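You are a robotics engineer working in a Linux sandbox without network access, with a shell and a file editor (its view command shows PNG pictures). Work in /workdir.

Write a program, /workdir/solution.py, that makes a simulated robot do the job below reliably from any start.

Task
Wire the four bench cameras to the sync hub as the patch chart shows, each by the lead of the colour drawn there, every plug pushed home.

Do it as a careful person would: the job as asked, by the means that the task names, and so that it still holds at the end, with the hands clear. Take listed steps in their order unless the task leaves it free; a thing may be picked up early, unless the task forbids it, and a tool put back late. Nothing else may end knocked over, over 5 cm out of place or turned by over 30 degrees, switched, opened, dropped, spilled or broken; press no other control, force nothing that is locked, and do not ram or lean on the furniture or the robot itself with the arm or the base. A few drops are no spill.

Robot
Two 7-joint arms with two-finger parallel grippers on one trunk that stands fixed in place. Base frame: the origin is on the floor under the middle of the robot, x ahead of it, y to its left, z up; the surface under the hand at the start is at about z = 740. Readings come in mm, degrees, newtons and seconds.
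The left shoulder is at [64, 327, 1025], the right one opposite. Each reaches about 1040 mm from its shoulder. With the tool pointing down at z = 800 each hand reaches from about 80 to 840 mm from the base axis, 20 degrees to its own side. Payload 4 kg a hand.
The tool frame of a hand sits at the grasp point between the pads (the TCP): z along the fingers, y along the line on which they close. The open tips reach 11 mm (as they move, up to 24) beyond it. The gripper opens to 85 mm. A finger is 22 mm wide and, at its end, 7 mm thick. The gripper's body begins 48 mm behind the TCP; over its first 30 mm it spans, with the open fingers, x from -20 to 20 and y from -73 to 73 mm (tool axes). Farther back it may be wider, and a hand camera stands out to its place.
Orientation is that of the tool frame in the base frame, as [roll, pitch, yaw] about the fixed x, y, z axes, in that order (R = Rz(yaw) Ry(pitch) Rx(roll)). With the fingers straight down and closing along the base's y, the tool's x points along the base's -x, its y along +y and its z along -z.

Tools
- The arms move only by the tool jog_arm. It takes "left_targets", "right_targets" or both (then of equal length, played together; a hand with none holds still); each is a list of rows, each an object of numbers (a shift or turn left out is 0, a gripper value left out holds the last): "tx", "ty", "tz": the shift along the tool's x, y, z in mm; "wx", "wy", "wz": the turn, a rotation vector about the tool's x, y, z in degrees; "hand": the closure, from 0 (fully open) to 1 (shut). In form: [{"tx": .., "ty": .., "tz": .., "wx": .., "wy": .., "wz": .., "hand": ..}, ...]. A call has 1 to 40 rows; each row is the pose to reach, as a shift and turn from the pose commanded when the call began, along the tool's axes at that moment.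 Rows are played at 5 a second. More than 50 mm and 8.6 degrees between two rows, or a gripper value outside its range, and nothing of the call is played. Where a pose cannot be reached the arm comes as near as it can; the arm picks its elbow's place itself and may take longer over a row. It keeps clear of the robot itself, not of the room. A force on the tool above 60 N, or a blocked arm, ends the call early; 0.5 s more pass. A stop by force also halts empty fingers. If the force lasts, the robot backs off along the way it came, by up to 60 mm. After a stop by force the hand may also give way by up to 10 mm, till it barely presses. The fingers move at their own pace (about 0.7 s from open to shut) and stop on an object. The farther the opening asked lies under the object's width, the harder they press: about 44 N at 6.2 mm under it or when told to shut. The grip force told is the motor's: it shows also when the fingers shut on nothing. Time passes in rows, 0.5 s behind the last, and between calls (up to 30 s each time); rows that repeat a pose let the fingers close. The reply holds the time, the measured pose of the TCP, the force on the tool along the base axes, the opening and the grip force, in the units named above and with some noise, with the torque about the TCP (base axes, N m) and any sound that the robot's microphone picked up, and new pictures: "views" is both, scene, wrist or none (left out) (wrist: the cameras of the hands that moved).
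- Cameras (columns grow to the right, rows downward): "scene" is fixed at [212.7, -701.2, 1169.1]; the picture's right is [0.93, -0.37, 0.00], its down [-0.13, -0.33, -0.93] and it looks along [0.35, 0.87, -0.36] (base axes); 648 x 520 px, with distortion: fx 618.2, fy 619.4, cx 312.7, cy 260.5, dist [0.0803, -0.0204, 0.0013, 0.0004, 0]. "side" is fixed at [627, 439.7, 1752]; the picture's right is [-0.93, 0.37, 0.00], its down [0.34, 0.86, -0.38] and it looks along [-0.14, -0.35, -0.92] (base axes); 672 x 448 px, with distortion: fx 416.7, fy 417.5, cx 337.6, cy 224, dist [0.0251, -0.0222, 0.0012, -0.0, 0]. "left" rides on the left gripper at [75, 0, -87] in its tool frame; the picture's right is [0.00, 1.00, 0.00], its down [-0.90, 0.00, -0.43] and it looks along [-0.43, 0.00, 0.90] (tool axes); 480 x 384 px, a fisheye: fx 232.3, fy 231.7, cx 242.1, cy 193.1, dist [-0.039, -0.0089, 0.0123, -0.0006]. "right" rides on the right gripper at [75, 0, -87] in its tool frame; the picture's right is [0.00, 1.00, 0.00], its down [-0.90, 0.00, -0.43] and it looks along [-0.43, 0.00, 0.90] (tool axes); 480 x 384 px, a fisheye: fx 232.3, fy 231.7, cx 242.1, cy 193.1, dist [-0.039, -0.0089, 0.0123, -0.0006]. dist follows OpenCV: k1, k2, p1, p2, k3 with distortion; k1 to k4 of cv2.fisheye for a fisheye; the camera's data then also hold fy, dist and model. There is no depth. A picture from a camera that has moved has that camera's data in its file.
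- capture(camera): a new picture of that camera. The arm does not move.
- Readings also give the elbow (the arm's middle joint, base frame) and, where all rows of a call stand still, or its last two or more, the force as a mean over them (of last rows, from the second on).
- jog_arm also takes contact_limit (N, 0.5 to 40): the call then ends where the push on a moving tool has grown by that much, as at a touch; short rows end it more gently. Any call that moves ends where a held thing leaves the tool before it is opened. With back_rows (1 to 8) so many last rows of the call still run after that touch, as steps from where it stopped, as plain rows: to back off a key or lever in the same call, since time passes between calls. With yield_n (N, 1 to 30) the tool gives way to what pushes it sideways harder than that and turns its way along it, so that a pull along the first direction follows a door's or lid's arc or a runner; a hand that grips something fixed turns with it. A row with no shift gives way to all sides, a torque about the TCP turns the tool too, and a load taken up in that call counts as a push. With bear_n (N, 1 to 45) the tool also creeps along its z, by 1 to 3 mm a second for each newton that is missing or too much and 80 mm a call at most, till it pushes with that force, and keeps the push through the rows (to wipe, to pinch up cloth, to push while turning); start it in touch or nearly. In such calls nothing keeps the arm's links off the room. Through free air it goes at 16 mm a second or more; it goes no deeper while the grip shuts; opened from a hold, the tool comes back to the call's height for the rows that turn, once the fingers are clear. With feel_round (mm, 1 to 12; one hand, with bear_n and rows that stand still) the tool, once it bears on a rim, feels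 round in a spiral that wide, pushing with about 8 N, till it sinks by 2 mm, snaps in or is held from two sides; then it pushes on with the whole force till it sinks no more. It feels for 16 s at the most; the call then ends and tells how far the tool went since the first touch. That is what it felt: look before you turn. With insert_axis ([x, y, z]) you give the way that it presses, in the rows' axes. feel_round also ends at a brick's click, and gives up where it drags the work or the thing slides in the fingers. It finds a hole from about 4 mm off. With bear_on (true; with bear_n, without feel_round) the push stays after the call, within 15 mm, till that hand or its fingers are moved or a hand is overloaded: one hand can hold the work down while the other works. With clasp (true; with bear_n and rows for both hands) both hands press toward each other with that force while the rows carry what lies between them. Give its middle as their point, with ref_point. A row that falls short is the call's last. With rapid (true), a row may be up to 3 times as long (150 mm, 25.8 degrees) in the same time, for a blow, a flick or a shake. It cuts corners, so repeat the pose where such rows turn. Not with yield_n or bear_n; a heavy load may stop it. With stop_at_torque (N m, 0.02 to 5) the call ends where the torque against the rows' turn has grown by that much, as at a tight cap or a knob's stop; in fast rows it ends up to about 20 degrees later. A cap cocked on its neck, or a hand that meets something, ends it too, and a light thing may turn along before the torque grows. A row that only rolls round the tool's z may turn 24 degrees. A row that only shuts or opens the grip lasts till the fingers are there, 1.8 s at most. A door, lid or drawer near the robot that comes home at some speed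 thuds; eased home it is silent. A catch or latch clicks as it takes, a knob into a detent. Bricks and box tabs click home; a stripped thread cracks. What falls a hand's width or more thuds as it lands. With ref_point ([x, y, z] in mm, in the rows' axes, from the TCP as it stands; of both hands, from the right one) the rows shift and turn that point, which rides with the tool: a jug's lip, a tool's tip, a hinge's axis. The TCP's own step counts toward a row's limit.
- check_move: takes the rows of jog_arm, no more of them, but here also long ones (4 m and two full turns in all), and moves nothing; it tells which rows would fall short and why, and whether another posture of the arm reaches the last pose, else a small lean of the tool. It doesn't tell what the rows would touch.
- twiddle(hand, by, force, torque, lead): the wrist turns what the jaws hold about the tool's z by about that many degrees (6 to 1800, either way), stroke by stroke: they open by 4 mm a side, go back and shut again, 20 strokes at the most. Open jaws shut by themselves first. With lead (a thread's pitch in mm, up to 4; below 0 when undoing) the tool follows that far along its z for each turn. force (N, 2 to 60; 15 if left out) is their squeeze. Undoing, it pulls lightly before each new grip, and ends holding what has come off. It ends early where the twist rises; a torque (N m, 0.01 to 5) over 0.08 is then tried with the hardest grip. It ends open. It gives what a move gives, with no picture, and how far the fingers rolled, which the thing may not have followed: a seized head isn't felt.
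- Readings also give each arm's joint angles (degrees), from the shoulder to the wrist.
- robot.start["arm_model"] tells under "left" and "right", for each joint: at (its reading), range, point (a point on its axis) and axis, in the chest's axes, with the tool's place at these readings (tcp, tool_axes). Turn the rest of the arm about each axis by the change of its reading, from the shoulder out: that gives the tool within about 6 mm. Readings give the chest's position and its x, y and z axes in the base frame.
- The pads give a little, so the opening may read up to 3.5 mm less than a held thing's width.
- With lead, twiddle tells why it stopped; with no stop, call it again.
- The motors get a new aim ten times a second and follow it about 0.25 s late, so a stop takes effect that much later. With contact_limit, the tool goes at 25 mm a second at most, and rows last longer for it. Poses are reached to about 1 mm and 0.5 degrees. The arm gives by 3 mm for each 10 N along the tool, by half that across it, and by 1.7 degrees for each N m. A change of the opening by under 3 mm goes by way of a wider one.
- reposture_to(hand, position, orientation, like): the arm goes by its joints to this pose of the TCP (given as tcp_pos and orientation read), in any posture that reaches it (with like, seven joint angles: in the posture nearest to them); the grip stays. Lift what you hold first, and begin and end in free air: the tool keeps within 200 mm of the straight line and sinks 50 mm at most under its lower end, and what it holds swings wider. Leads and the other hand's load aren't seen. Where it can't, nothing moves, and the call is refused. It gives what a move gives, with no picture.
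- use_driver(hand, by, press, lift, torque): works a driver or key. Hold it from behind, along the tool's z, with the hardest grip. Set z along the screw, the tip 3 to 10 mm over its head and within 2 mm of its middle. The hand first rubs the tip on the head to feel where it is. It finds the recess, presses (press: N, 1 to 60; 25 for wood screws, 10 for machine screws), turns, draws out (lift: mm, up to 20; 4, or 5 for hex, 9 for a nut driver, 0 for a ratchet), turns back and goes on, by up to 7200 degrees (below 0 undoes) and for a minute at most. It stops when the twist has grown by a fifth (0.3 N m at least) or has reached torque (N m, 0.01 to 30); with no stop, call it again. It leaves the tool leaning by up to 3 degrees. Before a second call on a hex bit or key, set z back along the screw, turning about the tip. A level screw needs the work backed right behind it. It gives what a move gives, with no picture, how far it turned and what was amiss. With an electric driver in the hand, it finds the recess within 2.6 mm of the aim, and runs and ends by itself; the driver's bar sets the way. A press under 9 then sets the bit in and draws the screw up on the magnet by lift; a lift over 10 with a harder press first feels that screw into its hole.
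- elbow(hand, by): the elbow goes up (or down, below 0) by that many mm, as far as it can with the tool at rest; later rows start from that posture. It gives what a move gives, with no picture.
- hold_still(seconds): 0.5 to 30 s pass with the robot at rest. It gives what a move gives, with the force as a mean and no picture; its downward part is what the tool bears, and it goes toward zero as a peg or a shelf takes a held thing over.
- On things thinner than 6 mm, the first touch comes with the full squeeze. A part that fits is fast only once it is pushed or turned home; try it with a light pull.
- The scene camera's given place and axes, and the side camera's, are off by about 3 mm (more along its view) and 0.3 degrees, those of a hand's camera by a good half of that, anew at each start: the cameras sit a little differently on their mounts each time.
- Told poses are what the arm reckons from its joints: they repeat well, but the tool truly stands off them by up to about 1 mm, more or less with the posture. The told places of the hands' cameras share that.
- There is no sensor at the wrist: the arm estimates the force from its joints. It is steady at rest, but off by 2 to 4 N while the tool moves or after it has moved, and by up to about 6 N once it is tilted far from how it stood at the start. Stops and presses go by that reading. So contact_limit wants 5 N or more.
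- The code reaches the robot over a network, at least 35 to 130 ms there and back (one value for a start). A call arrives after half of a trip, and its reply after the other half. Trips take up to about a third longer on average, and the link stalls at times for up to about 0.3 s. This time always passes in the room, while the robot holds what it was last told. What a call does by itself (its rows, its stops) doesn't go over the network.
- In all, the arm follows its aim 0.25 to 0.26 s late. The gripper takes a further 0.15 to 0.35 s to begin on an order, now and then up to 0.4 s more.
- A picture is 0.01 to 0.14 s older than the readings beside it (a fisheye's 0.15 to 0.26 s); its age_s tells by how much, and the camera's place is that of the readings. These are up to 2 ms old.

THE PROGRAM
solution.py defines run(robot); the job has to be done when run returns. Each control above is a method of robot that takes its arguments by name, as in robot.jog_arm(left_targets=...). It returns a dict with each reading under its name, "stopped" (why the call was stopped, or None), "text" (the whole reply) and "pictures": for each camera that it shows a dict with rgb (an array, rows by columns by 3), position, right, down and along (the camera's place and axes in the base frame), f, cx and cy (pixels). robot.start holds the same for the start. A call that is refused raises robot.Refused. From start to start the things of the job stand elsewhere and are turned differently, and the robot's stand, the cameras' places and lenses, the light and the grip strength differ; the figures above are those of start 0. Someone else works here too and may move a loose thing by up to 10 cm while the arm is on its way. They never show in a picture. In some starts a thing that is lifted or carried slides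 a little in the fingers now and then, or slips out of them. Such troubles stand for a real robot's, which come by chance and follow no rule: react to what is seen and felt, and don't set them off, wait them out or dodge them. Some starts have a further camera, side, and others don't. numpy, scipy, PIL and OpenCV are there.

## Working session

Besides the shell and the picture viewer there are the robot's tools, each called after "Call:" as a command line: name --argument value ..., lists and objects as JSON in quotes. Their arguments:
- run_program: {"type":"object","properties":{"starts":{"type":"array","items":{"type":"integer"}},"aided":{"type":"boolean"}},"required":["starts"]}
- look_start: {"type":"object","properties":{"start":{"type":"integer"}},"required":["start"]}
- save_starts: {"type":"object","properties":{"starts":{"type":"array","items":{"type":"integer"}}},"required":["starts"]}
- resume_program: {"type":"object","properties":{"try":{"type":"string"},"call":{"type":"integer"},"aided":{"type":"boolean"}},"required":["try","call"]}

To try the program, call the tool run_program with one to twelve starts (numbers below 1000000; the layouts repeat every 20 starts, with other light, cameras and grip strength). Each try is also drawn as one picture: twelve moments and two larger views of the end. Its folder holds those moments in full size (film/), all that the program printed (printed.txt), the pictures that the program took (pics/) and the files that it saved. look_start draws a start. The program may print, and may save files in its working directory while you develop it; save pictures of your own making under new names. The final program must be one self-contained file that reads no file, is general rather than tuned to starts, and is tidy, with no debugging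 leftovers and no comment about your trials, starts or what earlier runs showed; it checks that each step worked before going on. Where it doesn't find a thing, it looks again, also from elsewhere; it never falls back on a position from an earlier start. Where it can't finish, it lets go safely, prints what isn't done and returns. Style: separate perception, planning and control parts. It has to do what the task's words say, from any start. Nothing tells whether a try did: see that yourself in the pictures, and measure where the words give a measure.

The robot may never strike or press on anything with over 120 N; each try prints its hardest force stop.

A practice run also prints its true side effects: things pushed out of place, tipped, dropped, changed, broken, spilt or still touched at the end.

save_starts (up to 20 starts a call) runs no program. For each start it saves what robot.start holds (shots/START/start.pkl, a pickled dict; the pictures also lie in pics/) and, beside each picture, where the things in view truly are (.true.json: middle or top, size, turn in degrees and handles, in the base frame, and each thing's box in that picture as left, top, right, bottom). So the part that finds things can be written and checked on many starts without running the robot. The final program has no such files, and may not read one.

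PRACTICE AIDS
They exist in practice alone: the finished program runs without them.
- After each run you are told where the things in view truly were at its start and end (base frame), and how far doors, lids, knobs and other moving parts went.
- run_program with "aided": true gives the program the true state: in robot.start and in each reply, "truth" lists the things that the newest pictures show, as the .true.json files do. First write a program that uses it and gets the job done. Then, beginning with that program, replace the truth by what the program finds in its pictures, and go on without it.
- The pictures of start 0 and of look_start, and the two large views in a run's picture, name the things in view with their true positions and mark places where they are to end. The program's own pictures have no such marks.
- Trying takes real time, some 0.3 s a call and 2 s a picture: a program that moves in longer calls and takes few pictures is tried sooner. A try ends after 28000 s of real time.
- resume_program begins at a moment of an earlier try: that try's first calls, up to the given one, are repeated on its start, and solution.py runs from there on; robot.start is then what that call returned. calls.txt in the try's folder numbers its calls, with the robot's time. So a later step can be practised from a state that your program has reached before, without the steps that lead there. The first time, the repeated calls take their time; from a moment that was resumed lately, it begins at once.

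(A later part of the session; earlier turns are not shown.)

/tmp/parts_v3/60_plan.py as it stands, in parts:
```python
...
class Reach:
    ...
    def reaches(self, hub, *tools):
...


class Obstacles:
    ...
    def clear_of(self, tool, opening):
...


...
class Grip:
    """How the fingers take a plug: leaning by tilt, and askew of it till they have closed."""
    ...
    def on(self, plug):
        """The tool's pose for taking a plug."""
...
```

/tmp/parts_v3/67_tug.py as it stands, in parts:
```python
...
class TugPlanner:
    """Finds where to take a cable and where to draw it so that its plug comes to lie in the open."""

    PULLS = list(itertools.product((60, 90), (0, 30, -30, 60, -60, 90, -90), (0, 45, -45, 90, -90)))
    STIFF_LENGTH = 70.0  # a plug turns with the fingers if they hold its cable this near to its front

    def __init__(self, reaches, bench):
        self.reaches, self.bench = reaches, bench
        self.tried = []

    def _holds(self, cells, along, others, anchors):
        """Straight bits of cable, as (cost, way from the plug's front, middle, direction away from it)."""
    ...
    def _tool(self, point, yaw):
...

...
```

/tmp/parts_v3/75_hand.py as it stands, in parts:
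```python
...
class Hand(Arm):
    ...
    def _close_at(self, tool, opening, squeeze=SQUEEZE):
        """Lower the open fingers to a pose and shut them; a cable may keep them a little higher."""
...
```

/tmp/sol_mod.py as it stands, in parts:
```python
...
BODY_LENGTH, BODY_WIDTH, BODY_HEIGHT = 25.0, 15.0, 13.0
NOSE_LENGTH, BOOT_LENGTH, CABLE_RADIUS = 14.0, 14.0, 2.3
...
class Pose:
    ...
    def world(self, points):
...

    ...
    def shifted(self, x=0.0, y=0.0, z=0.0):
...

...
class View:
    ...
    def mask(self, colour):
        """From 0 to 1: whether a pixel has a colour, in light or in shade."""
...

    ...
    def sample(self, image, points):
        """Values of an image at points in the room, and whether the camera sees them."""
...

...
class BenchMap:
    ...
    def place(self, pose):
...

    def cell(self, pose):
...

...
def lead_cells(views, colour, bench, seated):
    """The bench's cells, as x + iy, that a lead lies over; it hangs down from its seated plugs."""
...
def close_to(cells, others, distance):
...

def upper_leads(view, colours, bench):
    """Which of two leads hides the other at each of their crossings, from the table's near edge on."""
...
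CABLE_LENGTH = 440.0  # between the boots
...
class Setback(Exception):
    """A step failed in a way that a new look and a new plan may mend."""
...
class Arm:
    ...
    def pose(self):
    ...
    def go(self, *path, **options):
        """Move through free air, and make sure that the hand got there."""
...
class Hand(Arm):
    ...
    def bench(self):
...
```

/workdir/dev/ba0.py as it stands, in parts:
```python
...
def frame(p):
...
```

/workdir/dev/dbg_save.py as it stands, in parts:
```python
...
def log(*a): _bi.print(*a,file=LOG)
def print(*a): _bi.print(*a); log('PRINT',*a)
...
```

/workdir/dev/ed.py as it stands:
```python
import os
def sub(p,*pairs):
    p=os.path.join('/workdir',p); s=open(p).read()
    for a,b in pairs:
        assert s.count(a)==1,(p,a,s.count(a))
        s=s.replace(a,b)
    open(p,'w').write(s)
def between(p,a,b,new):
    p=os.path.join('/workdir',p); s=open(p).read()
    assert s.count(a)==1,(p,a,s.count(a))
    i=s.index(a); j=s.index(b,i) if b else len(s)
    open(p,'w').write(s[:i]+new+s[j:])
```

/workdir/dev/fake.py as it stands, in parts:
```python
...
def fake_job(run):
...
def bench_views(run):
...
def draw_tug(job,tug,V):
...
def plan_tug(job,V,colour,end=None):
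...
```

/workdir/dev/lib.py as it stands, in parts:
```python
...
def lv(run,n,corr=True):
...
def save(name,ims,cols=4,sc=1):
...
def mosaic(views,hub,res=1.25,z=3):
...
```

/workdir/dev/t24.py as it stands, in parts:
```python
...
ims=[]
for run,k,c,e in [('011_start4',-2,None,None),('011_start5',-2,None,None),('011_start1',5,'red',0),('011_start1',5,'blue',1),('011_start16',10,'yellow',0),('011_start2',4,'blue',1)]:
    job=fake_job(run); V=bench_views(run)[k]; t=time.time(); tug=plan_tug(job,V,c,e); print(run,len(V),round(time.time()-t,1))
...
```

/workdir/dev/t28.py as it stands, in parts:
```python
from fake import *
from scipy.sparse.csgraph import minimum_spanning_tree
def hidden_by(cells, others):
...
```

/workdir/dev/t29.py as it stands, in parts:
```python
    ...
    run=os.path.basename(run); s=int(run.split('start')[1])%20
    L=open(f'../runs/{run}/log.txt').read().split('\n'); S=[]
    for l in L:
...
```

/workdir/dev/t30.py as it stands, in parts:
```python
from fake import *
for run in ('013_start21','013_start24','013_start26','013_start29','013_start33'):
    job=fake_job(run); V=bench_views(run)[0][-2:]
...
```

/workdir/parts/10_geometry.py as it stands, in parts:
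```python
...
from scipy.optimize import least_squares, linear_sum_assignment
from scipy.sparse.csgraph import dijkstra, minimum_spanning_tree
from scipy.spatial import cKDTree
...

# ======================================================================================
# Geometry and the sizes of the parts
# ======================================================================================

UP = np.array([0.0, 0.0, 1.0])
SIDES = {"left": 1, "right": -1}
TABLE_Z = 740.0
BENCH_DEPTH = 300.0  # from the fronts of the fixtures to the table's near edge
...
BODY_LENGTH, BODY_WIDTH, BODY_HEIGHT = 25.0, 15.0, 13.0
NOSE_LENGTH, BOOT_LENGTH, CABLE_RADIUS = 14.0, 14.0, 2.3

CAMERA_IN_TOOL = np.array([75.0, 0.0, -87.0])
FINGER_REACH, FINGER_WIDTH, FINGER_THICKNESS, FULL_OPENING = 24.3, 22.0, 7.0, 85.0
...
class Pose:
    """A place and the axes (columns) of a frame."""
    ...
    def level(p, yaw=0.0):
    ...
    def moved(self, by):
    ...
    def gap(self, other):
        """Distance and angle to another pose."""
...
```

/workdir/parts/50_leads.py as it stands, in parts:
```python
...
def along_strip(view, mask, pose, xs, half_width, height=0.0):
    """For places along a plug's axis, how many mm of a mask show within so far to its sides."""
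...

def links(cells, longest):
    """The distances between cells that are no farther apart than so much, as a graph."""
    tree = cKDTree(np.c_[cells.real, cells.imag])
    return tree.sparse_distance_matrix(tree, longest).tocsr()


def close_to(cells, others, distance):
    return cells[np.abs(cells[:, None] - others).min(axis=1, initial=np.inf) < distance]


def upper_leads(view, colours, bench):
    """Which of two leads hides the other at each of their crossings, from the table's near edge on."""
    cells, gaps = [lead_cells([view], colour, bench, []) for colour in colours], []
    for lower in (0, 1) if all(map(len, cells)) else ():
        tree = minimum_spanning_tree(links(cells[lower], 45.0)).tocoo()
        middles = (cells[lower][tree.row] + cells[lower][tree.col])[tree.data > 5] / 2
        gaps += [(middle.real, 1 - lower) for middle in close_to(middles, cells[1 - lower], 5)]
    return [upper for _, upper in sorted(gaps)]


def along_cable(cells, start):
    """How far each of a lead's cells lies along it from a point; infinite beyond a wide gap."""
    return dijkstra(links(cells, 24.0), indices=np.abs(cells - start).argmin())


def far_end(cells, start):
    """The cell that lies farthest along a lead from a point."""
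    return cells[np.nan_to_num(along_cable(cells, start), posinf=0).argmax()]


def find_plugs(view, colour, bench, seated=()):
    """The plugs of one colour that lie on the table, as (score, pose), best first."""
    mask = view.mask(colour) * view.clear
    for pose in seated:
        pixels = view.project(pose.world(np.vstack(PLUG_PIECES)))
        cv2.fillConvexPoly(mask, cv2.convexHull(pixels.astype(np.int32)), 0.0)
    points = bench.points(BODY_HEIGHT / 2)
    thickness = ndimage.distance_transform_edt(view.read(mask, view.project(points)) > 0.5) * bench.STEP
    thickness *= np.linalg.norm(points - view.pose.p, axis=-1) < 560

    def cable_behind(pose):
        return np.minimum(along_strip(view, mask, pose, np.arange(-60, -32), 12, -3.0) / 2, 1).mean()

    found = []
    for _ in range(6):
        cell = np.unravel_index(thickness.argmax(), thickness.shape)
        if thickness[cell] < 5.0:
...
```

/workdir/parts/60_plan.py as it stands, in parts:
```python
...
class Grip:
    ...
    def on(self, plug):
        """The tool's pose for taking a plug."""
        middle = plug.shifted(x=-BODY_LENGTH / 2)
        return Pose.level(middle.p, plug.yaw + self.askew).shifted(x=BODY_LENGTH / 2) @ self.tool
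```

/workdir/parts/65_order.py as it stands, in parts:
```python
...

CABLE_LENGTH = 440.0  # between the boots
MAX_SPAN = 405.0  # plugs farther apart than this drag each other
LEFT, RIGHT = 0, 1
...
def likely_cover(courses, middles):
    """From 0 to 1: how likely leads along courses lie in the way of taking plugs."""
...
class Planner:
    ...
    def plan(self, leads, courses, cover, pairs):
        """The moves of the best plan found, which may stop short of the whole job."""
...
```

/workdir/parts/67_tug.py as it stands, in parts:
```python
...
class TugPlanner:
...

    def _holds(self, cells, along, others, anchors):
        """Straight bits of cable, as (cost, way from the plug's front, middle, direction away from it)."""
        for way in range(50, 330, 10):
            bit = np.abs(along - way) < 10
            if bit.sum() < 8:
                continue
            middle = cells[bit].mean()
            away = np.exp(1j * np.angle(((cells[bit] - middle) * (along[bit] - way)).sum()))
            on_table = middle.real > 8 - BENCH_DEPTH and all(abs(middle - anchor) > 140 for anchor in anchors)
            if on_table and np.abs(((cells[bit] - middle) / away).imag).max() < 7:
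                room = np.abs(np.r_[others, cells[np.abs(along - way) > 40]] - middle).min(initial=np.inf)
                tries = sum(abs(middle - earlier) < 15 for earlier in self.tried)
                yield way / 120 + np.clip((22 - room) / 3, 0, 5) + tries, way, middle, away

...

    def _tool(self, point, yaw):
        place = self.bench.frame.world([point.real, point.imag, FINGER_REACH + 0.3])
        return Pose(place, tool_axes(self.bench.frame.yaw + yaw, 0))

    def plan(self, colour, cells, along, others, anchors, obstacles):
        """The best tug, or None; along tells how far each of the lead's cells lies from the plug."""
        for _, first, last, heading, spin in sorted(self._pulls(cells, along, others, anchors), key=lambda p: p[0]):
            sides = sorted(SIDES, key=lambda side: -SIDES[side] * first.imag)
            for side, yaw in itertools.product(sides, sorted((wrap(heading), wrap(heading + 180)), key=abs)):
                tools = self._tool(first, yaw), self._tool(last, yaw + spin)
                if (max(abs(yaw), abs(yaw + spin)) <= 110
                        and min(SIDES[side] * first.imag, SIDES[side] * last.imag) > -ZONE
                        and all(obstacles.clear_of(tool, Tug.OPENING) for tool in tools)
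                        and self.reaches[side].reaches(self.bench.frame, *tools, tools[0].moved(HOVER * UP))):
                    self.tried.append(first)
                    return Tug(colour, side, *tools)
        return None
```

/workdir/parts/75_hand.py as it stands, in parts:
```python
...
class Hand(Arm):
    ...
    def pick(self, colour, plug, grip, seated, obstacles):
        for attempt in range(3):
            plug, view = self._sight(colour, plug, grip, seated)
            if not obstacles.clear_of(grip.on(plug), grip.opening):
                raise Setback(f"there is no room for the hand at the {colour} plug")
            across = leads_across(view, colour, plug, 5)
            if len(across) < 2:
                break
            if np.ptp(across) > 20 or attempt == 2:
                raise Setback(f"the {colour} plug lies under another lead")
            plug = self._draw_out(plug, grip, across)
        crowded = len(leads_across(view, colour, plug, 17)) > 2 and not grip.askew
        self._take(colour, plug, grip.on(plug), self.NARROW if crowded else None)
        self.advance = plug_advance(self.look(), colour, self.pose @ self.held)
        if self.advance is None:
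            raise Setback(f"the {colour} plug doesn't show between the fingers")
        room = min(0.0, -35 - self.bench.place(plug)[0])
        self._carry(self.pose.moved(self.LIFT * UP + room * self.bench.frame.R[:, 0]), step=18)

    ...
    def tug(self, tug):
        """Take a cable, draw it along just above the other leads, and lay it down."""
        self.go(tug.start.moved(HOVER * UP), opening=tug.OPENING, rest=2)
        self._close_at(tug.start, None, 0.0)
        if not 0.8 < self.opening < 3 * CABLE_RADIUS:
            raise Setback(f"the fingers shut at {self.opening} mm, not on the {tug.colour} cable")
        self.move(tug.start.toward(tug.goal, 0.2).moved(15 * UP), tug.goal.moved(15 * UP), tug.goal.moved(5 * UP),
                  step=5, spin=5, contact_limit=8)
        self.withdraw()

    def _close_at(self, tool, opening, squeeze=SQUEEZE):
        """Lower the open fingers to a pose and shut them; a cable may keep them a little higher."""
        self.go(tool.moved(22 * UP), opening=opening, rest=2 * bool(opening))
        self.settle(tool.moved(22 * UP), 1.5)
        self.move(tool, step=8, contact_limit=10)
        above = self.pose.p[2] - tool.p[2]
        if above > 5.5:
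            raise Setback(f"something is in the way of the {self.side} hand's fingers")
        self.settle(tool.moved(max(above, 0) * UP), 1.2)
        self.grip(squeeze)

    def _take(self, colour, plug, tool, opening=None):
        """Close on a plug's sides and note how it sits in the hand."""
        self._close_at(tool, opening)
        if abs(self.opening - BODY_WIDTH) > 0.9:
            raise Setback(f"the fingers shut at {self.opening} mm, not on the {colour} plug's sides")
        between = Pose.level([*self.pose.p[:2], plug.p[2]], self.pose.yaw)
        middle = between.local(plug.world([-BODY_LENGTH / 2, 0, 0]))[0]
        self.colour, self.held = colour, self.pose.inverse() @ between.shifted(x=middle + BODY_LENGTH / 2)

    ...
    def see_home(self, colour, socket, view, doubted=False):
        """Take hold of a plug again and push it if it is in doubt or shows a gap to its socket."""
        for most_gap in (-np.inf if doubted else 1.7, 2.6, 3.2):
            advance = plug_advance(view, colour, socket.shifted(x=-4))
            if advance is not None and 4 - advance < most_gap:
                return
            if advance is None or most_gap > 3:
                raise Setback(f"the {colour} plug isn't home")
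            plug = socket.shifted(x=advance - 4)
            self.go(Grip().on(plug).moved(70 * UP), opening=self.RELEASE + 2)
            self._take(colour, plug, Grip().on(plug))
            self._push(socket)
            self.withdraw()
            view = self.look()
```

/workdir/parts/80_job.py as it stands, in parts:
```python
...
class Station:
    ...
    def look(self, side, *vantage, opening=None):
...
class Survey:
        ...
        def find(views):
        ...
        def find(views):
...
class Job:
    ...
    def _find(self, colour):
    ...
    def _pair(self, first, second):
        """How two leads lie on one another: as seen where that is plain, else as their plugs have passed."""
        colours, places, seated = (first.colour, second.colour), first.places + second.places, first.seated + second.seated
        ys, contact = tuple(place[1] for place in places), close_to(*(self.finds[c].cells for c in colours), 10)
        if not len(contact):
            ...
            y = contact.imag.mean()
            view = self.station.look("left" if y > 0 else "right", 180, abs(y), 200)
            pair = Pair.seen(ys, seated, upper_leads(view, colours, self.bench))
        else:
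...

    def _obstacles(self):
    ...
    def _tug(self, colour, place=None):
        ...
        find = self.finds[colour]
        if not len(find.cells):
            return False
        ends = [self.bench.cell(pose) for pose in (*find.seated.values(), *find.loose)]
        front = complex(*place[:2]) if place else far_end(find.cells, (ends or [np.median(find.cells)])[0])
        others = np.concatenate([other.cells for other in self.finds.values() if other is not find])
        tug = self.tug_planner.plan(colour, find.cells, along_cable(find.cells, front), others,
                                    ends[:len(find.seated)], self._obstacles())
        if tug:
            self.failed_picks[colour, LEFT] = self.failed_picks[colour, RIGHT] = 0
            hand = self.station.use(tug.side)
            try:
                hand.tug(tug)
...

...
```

View /workdir/view/a.png

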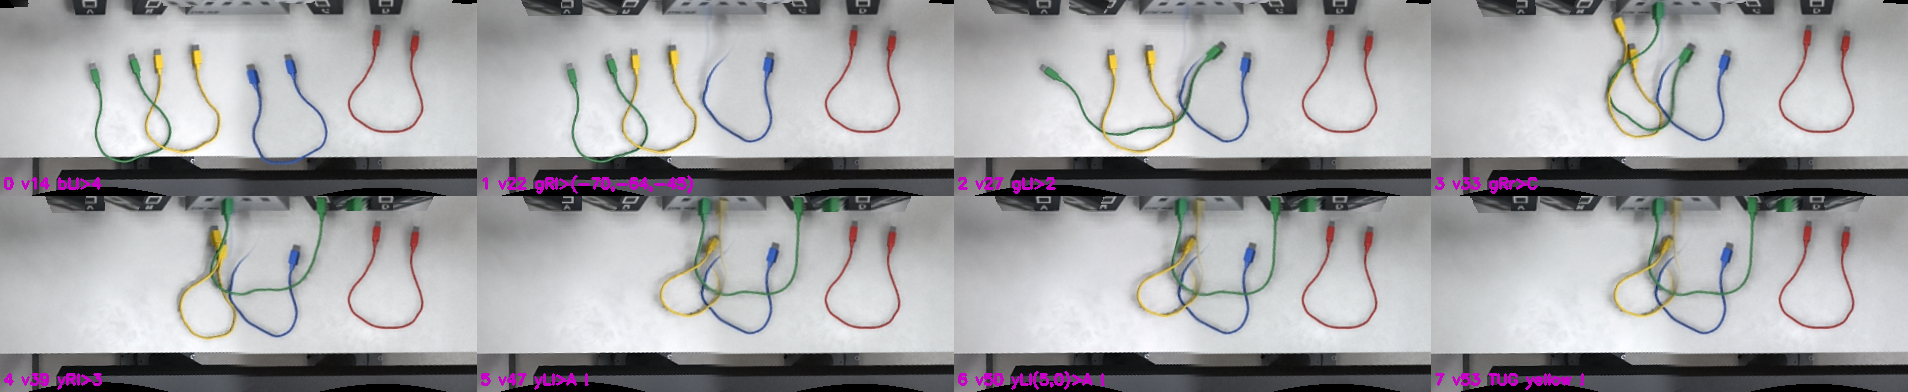

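```bash
cd /workdir/dev && cat > t31.py <<'E'
from fake import *
ims=[]
for run in sys.argv[1:]:
    job=fake_job(run); seen=set()
    for l in open(f'../runs/{run}/log.txt'):
        if l.startswith('PLAN'): break
        if l.startswith('UPPER'):
            _,n,a,b=l.split()[:4]; v=lv(run,int(n))
            cells=[lead_cells([v],c,job.bench,[]) for c in (a,b)]
            con=close_to(*cells,10)
            if not len(con): continue
            y=con.imag.mean(); X,Y=np.meshgrid(np.arange(-60,-340,-1.),np.arange(y+100,y-100,-1.),indexing='ij')
            im,s=v.sample(v.rgb,job.bench.frame.world(np.stack([X,Y,0*X+3],-1))); im=np.ascontiguousarray(im*(0.5+0.5*s[...,None]))
            u=upper_leads(v,(a,b),job.bench)
            cv2.putText(im,f"{run[-2:]} {''.join((a,b)[k][0] for k in u)}",(2,14),0,.5,(200,0,200),2); ims.append(im)
save('a',ims,8)
E
python3 t31.py $(cd ../runs; ls -d 014_*)
```

```text
(no output)
```

View /workdir/view/a.png

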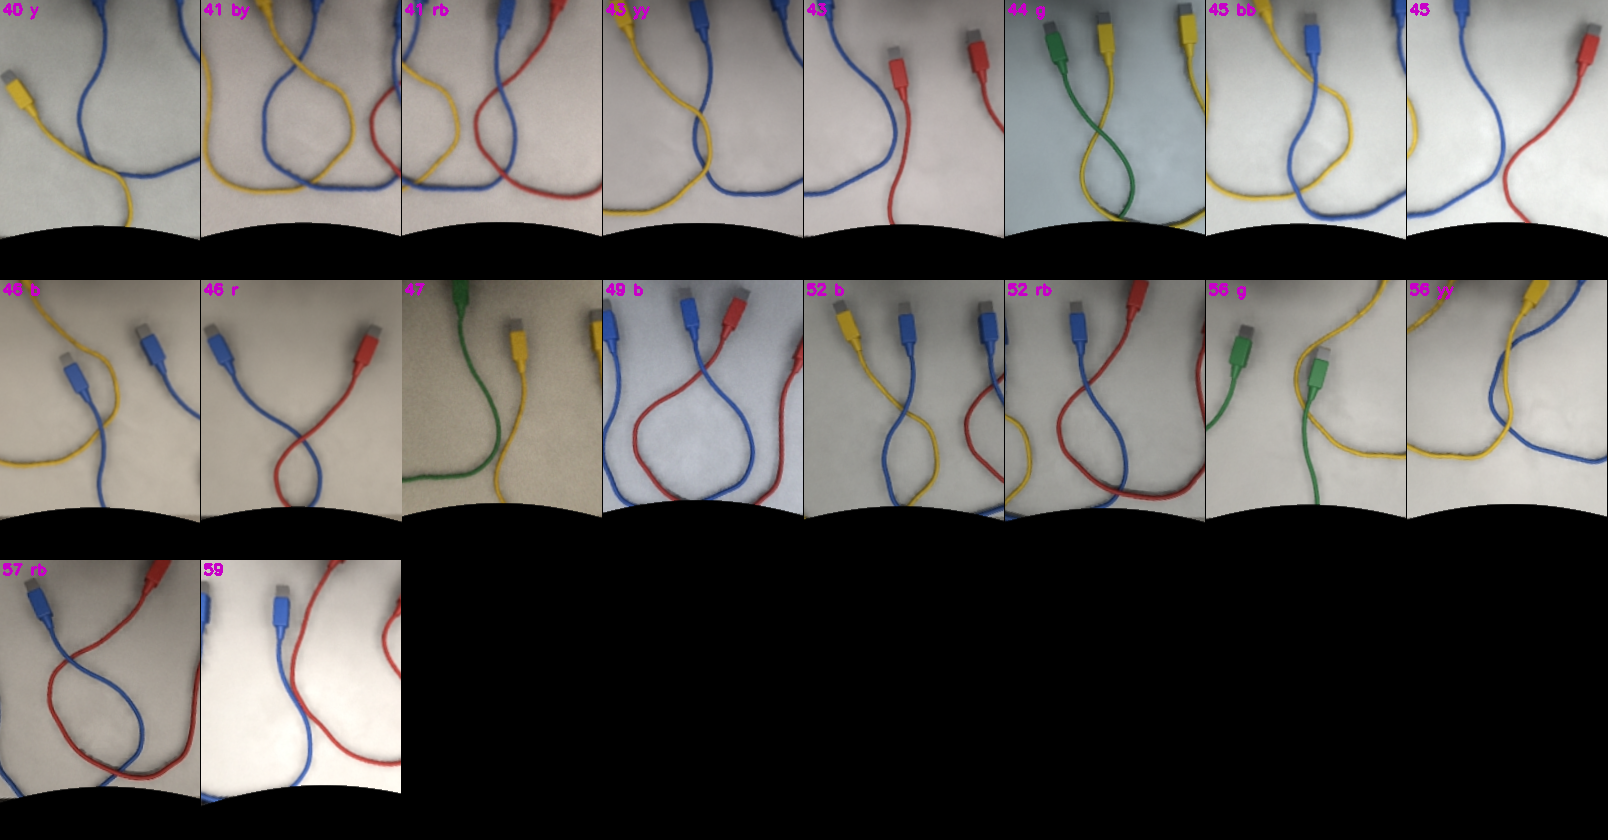

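```bash
cd /workdir/dev && sed -i 's/abs(y), 200)/abs(y), 200)/; s/"left" if y > 0 else "right", 180,/"left" if y > 0 else "right", 250,/' ../parts/80_job.py && cat t24.py | head -20; cat > t32.py <<'E'
from fake import *
def trace_cable(cells, start, heading):
    """Points 10 mm apart along a lead's cells from a point on, straight through crossings and short gaps."""
    course, bends = [start], np.radians(np.arange(-40, 41, 4))
    for _ in range(int(CABLE_LENGTH + 60) // 5):
        ahead = (cells - course[-1]) * np.exp(-1j * (heading + bends))[:, None]
        on_line = np.exp(-(ahead.imag / 3) ** 2) * (ahead.real > 0) * np.clip(1.3 - ahead.real / 30, 0, 1)
        support = on_line.sum(axis=1) * np.cos(bends)
        if support.max() < 1:
            break
        heading += bends[support.argmax()]
        course.append(course[-1] + 5 * np.exp(1j * heading))
    return np.array(course[::2])
ims=[]
for run,ks in (('014_start44',(4,5,20)),('013_start21',(3,6,10,-2)),('013_start24',(3,6,10,-2)),('013_start27',(10,12,14,-2)),('013_start32',(5,8,-2)),('011_start16',(10,20))):
    job=fake_job(run); B=[V for V in bench_views(run) if len(V)>=2]
    for k in ks:
        if k>=len(B): continue
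        V=B[k]; job.views=V; job.finds={c:job._find(c) for c in job.sockets}
        hub=job.station.hub.p; im=mosaic(V[:2] if V[0].pose.p[2]>1100 else V[-2:],hub,1.6)[:215,90:560].copy()
        for c,f in job.finds.items():
            if len(f.seated)==2 or not len(f.cells): continue
            for n,p in enumerate((*f.loose,*f.seated.values())):
                st=job.bench.cell(p.shifted(x=-BODY_LENGTH-BOOT_LENGTH)); h=np.radians(job.bench.place(p)[2]+180)
                T=trace_cable(f.cells,st,h)
                for q in T: cv2.circle(im,(int((500-q.imag)/1.6)-90,int((30-q.real)/1.6)),1,(0,0,0) if n==0 else (255,0,255),-1)
                print(run[-2:],k,c[0],n,len(T)*10,end='; ')
                break
        cv2.putText(im,f'{run[-2:]} {k}',(2,14),0,.5,(200,0,200),2); ims.append(im)
save('a',ims,4)
E
python3 t32.py
```

```text
from fake import *
ims=[]
for run,k,c,e in [('011_start4',-2,None,None),('011_start5',-2,None,None),('011_start1',5,'red',0),('011_start1',5,'blue',1),('011_start16',10,'yellow',0),('011_start2',4,'blue',1)]:
    job=fake_job(run); V=bench_views(run)[k]; t=time.time(); tug=plan_tug(job,V,c,e); print(run,len(V),round(time.time()-t,1))
    ims.append(draw_tug(job,tug,V))
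save('a',ims,2)
44 4 y 0 510; 44 4 r 0 490; 44 4 b 0 510; 44 5 y 0 510; 44 5 r 0 490; 44 5 b 0 490; 44 20 y 0 470; 44 20 r 0 490; 44 20 b 0 370; 21 3 y 0 480; 21 3 r 0 490; 21 3 g 0 490; 21 3 b 0 490; 21 6 y 0 480; 21 6 r 0 490; 21 6 g 0 20; 21 6 b 0 500; 21 10 r 0 490; 21 10 b 0 110; 21 -2 r 0 470; 21 -2 b 0 500; 24 3 r 0 490; 24 3 g 0 490; 24 3 b 0 480; 24 6 g 0 490; 24 6 b 0 500; 24 10 g 0 120; 24 -2 g 0 140; 27 10 r 0 480; 27 10 g 0 140; 27 12 r 0 480; 27 12 g 0 200; 27 14 r 0 480; 27 14 g 0 140; 27 -2 y 0 490; 27 -2 r 0 480; 32 5 r 0 510; 32 5 g 0 510; 32 5 b 0 470; 32 8 r 0 470; 32 8 g 0 470; 32 8 b 0 510; 32 -2 r 0 480; 32 -2 g 0 110; 32 -2 b 0 90; 16 10 y 0 490; 
```

View /workdir/view/a.png

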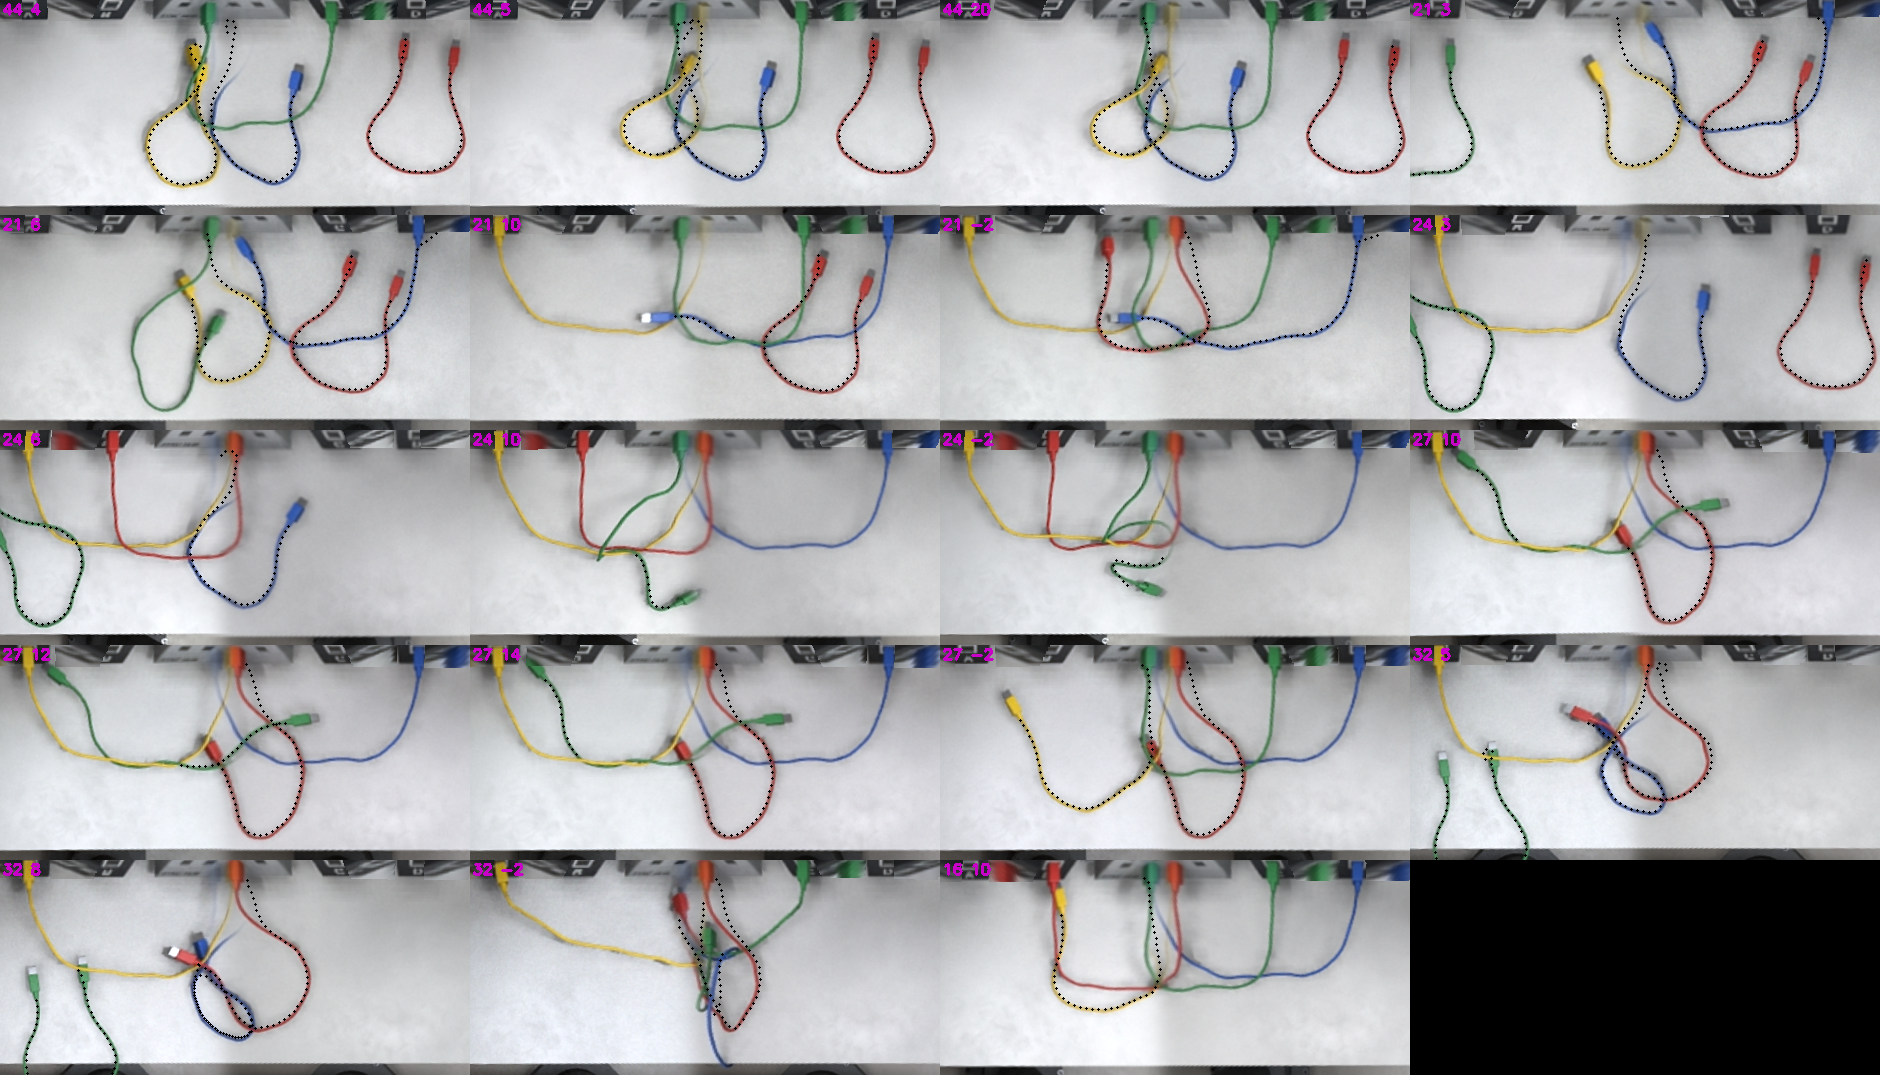

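```bash
cd /workdir/dev && python3 - <<'E'
from ed import *
sub('parts/10_geometry.py',('import dijkstra, minimum_spanning_tree','import minimum_spanning_tree'),
('''NOSE_LENGTH, BOOT_LENGTH, CABLE_RADIUS = 14.0, 14.0, 2.3
''','''NOSE_LENGTH, BOOT_LENGTH, CABLE_RADIUS = 14.0, 14.0, 2.3
CABLE_LENGTH = 440.0  # between the boots
'''))
sub('parts/65_order.py',('CABLE_LENGTH = 440.0  # between the boots\n',''))
between('parts/50_leads.py','def links(cells, longest):','def find_plugs','''def close_to(cells, others, distance):
    return cells[np.abs(cells[:, None] - others).min(axis=1, initial=np.inf) < distance]


def gaps_in(cells):
    """The middles of the short stretches where a lead doesn't show."""
    tree = cKDTree(np.c_[cells.real, cells.imag])
    links = minimum_spanning_tree(tree.sparse_distance_matrix(tree, 45.0)).tocoo()
    return (cells[links.row] + cells[links.col])[links.data > 5] / 2


def upper_leads(view, colours, bench):
    """Which of two leads hides the other at each of their crossings, from the table's near edge on."""
    cells = [lead_cells([view], colour, bench, []) for colour in colours]
    if not all(map(len, cells)):
        return []
    hidden = [(gap.real, upper) for upper in (0, 1) for gap in close_to(gaps_in(cells[1 - upper]), cells[upper], 5)]
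    return [upper for _, upper in sorted(hidden)]


def trace_cable(cells, place):
    """Points TRACE_STEP apart along a lead from the front of a plug at a place, as far as it shows."""
    heading, bends = np.radians(place[2] + 180), np.radians(np.arange(-40, 41, 4))
    course = list(complex(*place[:2]) + np.exp(1j * heading) * np.arange(0, BODY_LENGTH + BOOT_LENGTH, TRACE_STEP))
    for _ in range(int((CABLE_LENGTH + BODY_LENGTH + BOOT_LENGTH) / TRACE_STEP)):
        ahead = (cells - course[-1]) * np.exp(-1j * (heading + bends))[:, None]
        on_line = np.exp(-(ahead.imag / 3) ** 2) * (ahead.real > 0) * np.clip(1.3 - ahead.real / 30, 0, 1)
        support = on_line.sum(axis=1) * np.cos(bends)
        if support.max() < 1:
            break
        heading += bends[support.argmax()]
        course.append(course[-1] + TRACE_STEP * np.exp(1j * heading))
    return np.array(course)


def cable_offset(view, colour, pose):
    """How far to the left of a pose's axis the nearest cable of a colour runs; None if none does."""
    ys = np.arange(-20, 21)
    across = along_strip(view, view.mask(colour), pose @ Pose.level([0, 0, 0], 90), ys, 6) > 7
    strands, count = ndimage.label(across)
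    return min((ys[strands == k + 1].mean() for k in range(count)), key=abs, default=None)


''')
sub('parts/50_leads.py',('''# ======================================================================================


def plug_pieces''','''# ======================================================================================

TRACE_STEP = 5.0


def plug_pieces'''))
between('parts/67_tug.py','    def _holds(self','    def _tool(self','''    def _holds(self, cells, course, others, anchors):
        """Bits of cable on the table, as (cost, way from the plug's front, middle, direction away from it)."""
        ways = TRACE_STEP * np.arange(len(course))
        for k in np.flatnonzero((ways >= 50) & (ways < min(330, ways[-1] - 10)))[::2]:
            bit = close_to(cells, course[k:k + 1], 7)
            if len(bit) < 5:
                continue
            middle, away = bit.mean(), np.exp(1j * np.angle(course[k + 2] - course[k - 2]))
            if middle.real > 8 - BENCH_DEPTH and all(abs(middle - anchor) > 100 for anchor in anchors):
                room = np.abs(np.r_[others, course[np.abs(ways - ways[k]) > 40]] - middle).min()
                tries = sum(abs(middle - earlier) < 15 for earlier in self.tried)
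                yield ways[k] / 120 + np.clip((22 - room) / 3, 0, 5) + tries, ways[k], middle, away

    def _pulls(self, cells, course, others, anchors):
        """Each pull, as (cost, the fingers' first and last point, their heading, their turn)."""
        def astray(point, nearest, farthest):
            return max(point.real - nearest, farthest - point.real, abs(point.imag) - 430, 0) / 25

        for cost, way, middle, away in self._holds(cells, course, others, anchors):
            for length, swing, spin in self.PULLS:
                goal = middle + length * away * np.exp(1j * np.radians(swing))
                taut = any(abs(goal - anchor) > CABLE_LENGTH + 30 - way for anchor in anchors)
                if taut or (spin and way > self.STIFF_LENGTH):
                    continue
                to_front = (course[0] - middle) * np.exp(1j * np.radians(spin))
                body = goal + to_front * (1 - BODY_LENGTH / 2 / abs(to_front))
                outcome = (3 * likely_cover(others, body) + astray(body, -70, -240) + astray(goal, -60, -300)
                           + max(abs(np.angle(to_front, deg=True)) - 45, 0) / 40)
                effort = length / 200 + abs(swing) * way / 4500 + abs(spin) / 150
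                yield cost + outcome + effort, middle, goal, np.angle(away, deg=True), spin

''')
sub('parts/67_tug.py',
('''    def plan(self, colour, cells, along, others, anchors, obstacles):
        """The best tug, or None; along tells how far each of the lead's cells lies from the plug."""
        for _, first, last, heading, spin in sorted(self._pulls(cells, along, others, anchors), key=lambda p: p[0]):
''','''    def plan(self, colour, cells, course, others, anchors, obstacles):
        """The best tug, or None; course is the lead's trace from the plug on."""
        for _, first, last, heading, spin in sorted(self._pulls(cells, course, others, anchors), key=lambda p: p[0]):
'''))
between('parts/80_job.py','        if not len(find.cells):\n            return False','        if tug:','''        if not len(find.cells):
            return False
        ends = [self.bench.place(pose) for pose in (*find.seated.values(), *find.loose)]
        if place:
            course = trace_cable(find.cells, place)
        else:
            course = trace_cable(find.cells, ends[0] if ends else rear_place(find.cells))[::-1]
        others = np.concatenate([other.cells for other in self.finds.values() if other is not find])
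        anchors = [self.bench.cell(pose) for pose in find.seated.values()]
        tug = self.tug_planner.plan(colour, find.cells, course, others, anchors, self._obstacles())
''')
sub('parts/50_leads.py',('def cable_offset(','''def rear_place(cells):
    """A place from which to trace a lead that shows neither plug: just short of its rearmost bit."""
    rear = cells[cells.real.argmin()]
    return rear.real, rear.imag + BODY_LENGTH + BOOT_LENGTH, 90


def cable_offset('''))
sub('parts/75_hand.py',
('''        self._close_at(tug.start, None, 0.0)
''','''        offset = cable_offset(self.look(), tug.colour, Pose.level([*tug.start.p[:2], TABLE_Z + 5], tug.start.yaw))
        if offset is None:
            raise Setback(f"the {tug.colour} cable isn't where it was")
        self._close_at(tug.start.shifted(y=offset), None, 0.0)
'''),
('''            if not obstacles.clear_of(grip.on(plug), grip.opening):
                raise Setback(f"there is no room for the hand at the {colour} plug")
''','''            grip = grip.with_room(plug, obstacles, self.reach, self.bench)
            if not grip:
                raise Setback(f"there is no room for the hand at the {colour} plug")
'''),
('self.NARROW if crowded else None)','self.NARROW if crowded else grip.opening)'),
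('''        self.go(tool.moved(22 * UP), opening=opening, rest=2 * bool(opening))
''','''        self.go(tool.moved(22 * UP), opening=opening, rest=2 * (abs(opening - self.opening) > 2))
'''),
('self._close_at(tug.start.shifted(y=offset), None, 0.0)','self._close_at(tug.start.shifted(y=offset), tug.OPENING, 0.0)'),
('def _take(self, colour, plug, tool, opening=None):','def _take(self, colour, plug, tool, opening):'),
('self._take(colour, plug, Grip().on(plug))','self._take(colour, plug, Grip().on(plug), self.RELEASE + 2)'))
sub('parts/60_plan.py',
('''.shifted(x=BODY_LENGTH / 2) @ self.tool
''','''.shifted(x=BODY_LENGTH / 2) @ self.tool

    def with_room(self, plug, obstacles, reach, bench):
        """This grip, or one turned askew as far as it takes to clear the obstacles; None if none does."""
        for grip in (self, *(replace(self, askew=askew) for askew in (0, 8, -8, 16, -16, 24, -24))):
            tool = grip.on(plug)
            if obstacles.clear_of(tool, grip.opening) and (grip is self or reach.reaches(bench.frame, tool)):
                return grip
        return None
'''))
E
sed -n '/^class Pose/,/^def tool_for_camera/p' ../parts/10_geometry.py | grep -n "yaw\|def tool_axes" -A2 | head -40
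cat > t24.py <<'E'
from fake import *
ims=[]
for run,k,c,e in [('014_start44',5,'yellow',0),('014_start44',4,'yellow',0),('013_start21',10,'blue',0),('013_start24',10,'green',1),('013_start24',-2,'green',1),('013_start27',10,'green',0),('013_start32',5,'blue',1),('013_start32',8,'red',0),('011_start4',-2,None,None),('011_start5',-2,None,None),('011_start16',10,'yellow',0),('011_start2',4,'blue',1)]:
    job=fake_job(run); V=[V for V in bench_views(run) if len(V)>=2][k]; t=time.time()
    try: tug=plan_tug(job,V,c,e)
    except Exception as x: print(run,repr(x)); continue
    im=draw_tug(job,tug,V)[:,100:700].copy(); cv2.putText(im,f'{run[-2:]} {k} {c}',(2,290),0,.6,(200,0,200),2); ims.append(im[:300])
save('a',ims,3)
E
python3 t24.py
```

```text
8:    def level(p, yaw=0.0):
9:        return Pose(np.array(p, float), turn("z", yaw))
10-
11-    @property
12:    def yaw(self):
13-        return float(np.degrees(np.arctan2(-self.R[0, 1], self.R[1, 1])))
14-
--
44:def tool_axes(yaw, tilt):
45:    """Fingers down, leaning forward by tilt; the hand's camera looks toward yaw."""
46:    return turn("z", yaw) @ turn("y", 180.0 - tilt)
47-
48-
49:def tool_for_camera(place, yaw, tilt):
```

View /workdir/view/a.png

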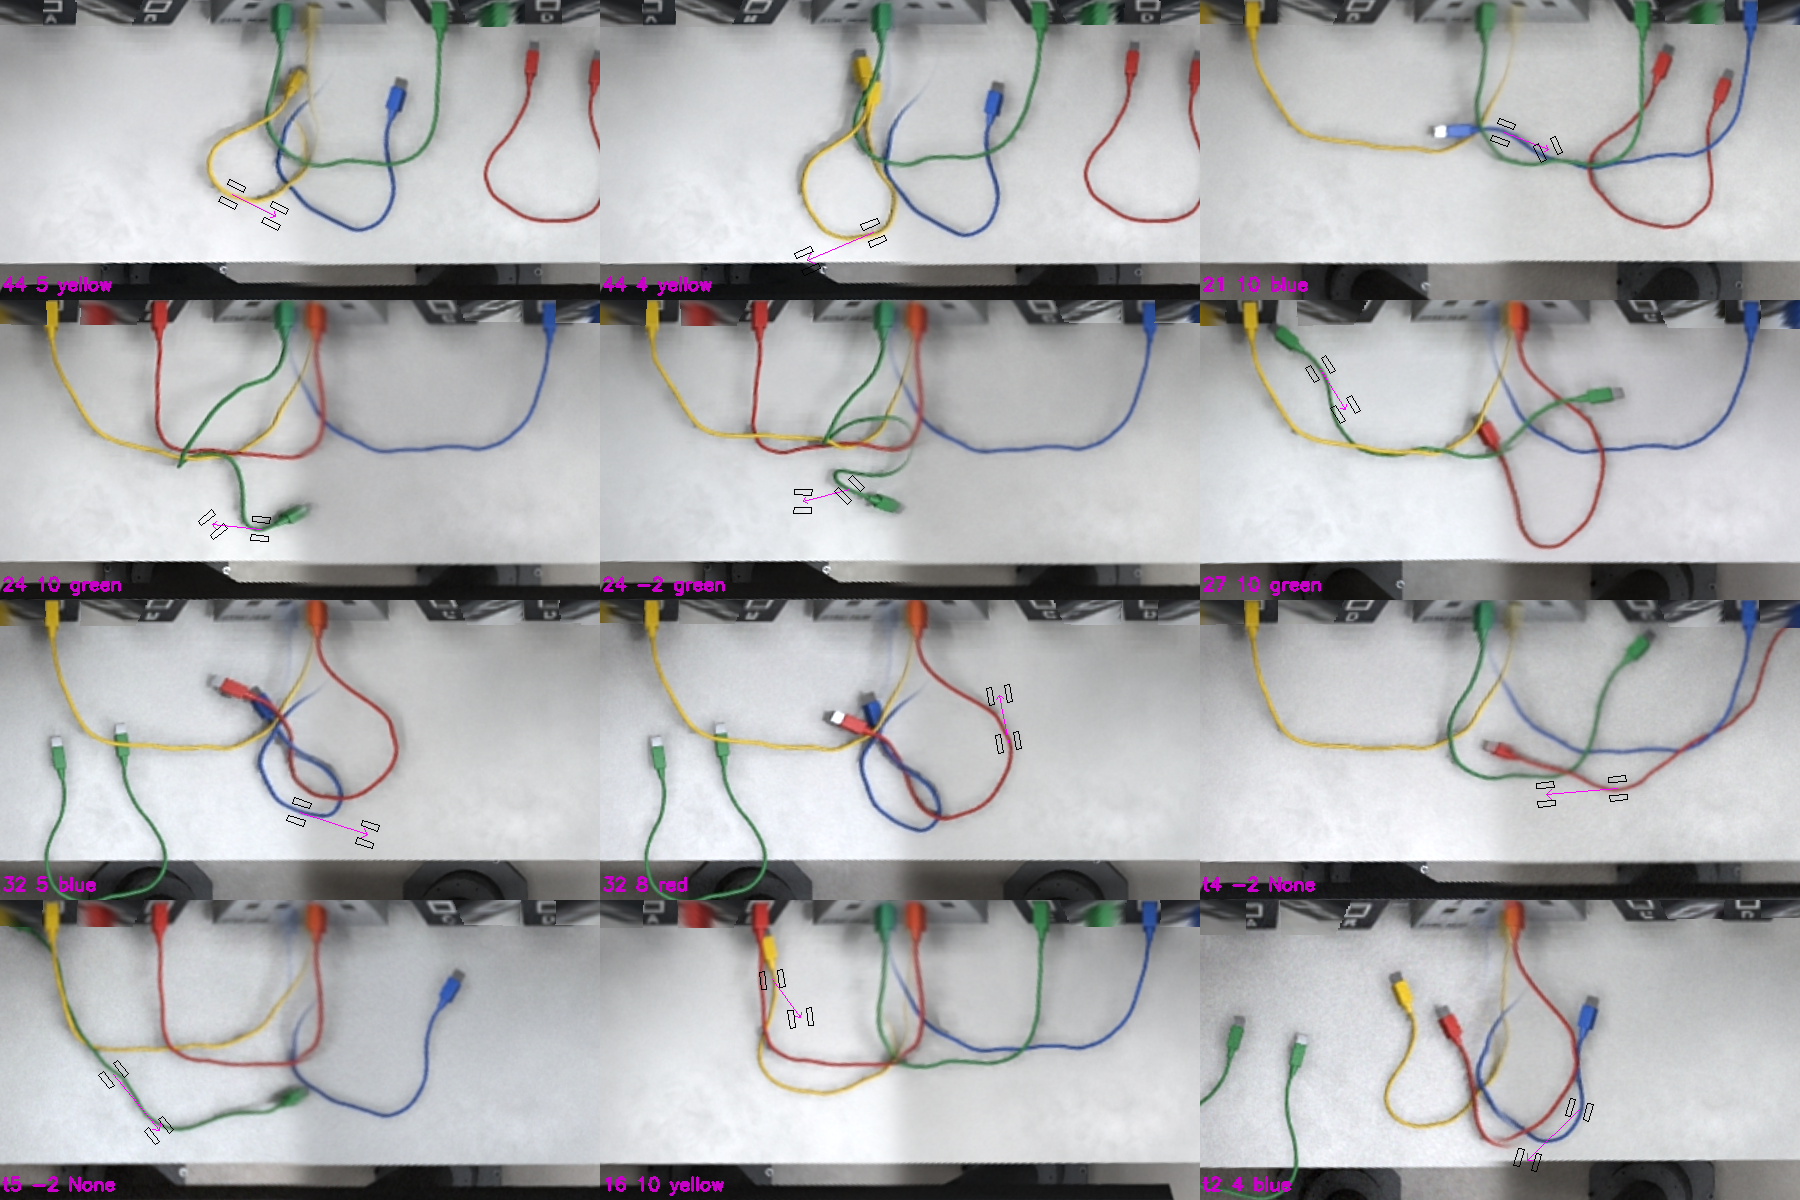

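```bash
cd /workdir/dev && python3 - <<'E'
from ed import *
sub('parts/67_tug.py',
('product((60, 90),','product((60, 90, 130),'),
('''                to_front = (course[0] - middle) * np.exp(1j * np.radians(spin))
                body = goal + to_front * (1 - BODY_LENGTH / 2 / abs(to_front))
                outcome = (3 * likely_cover(others, body) + astray(body, -70, -240) + astray(goal, -60, -300)
                           + max(abs(np.angle(to_front, deg=True)) - 45, 0) / 40)
                effort = length / 200 + abs(swing) * way / 4500 + abs(spin) / 150
''','''                to_front = (course[0] - middle) * np.exp(1j * np.radians(spin))
                if way > self.STIFF_LENGTH:
                    to_front = (course[0] - goal) * min(abs(to_front) / abs(course[0] - goal), 1)
                body = goal + to_front * (1 - BODY_LENGTH / 2 / abs(to_front))
                outcome = (3 * likely_cover(others, body) + astray(body, -70, -240) + astray(goal, -60, -300)
                           + max(abs(np.angle(to_front, deg=True)) - 45, 0) / 40
                           + max(50 - abs(goal + to_front - course[0]), 0) / 10)
                effort = length / 200 + abs(swing) / 100 + abs(spin) / 150
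'''))
E
python3 t24.py; python3 - <<'E'
import cv2
im=cv2.imread('/workdir/view/a.png'); cv2.imwrite('/workdir/view/a.png',cv2.resize(im,None,fx=.7,fy=.7,interpolation=cv2.INTER_AREA))
E
grep -n "#" ../runs/014_start44/log.txt | grep -n "" | tail -1 | cut -c1-80; awk '/^PLAN/{n++; if(n==6){print c; exit}} /^ +#/{c=$0}' ../runs/014_start44/log.txt | cut -c1-80; cat mkresume.py; grep -c "" ../runs/014_start44/calls.txt; head -3 ../runs/014_start44/calls.txt | cut -c1-120
```

```text
186:462:   #303 l 477.9 10 [ 384.5  380.3 1025.1] 0.0 F [-0.5  0.6  2.3] w 26.0 
   #139 l 209.7 11 [ 384.7  379.8 1025.9] -0.2 F [-0.4 -1.3 -1.1] w 19.2 E [97, 
import sys,pickle,base64
run=sys.argv[1]; s=int(run.split('start')[1])%20
st=pickle.load(open(f'/workdir/shots/{s}/start.pkl','rb'))
cal=pickle.load(open(f'/workdir/runs/{run}/cal.pkl','rb'))
blob=base64.b64encode(pickle.dumps((cal,{k:st[k] for k in ('arm_model','chest position','chest axes')}))).decode()
open('/tmp/resume_part.py','w').write(f'''
import base64 as _b64
_cal,_st=_pk.loads(_b64.b64decode("{blob}"))
def _sr3(self):
    for k,h in self.station.hands.items():
        h.calibration.mount=_cal[k][0]; h.calibration.fixtures={{n:Pose(*p) for n,p in _cal[k][1].items()}}
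    self.station.hub=self.station.hands['left'].calibration.fixtures['hub']
    _pk.dump(_cal,open('cal.pkl','wb'))
    return {{'A':('yellow',3),'B':('red',5),'C':('green',2),'D':('blue',4)}}
Survey.run=_sr3
_run3=run
def run(robot):
    for k,v in _st.items(): robot.start.setdefault(k,v)
    _run3(robot)
''')
303
1 1.8 s jog_arm
2 1.9 s capture
3 3.7 s jog_arm
```

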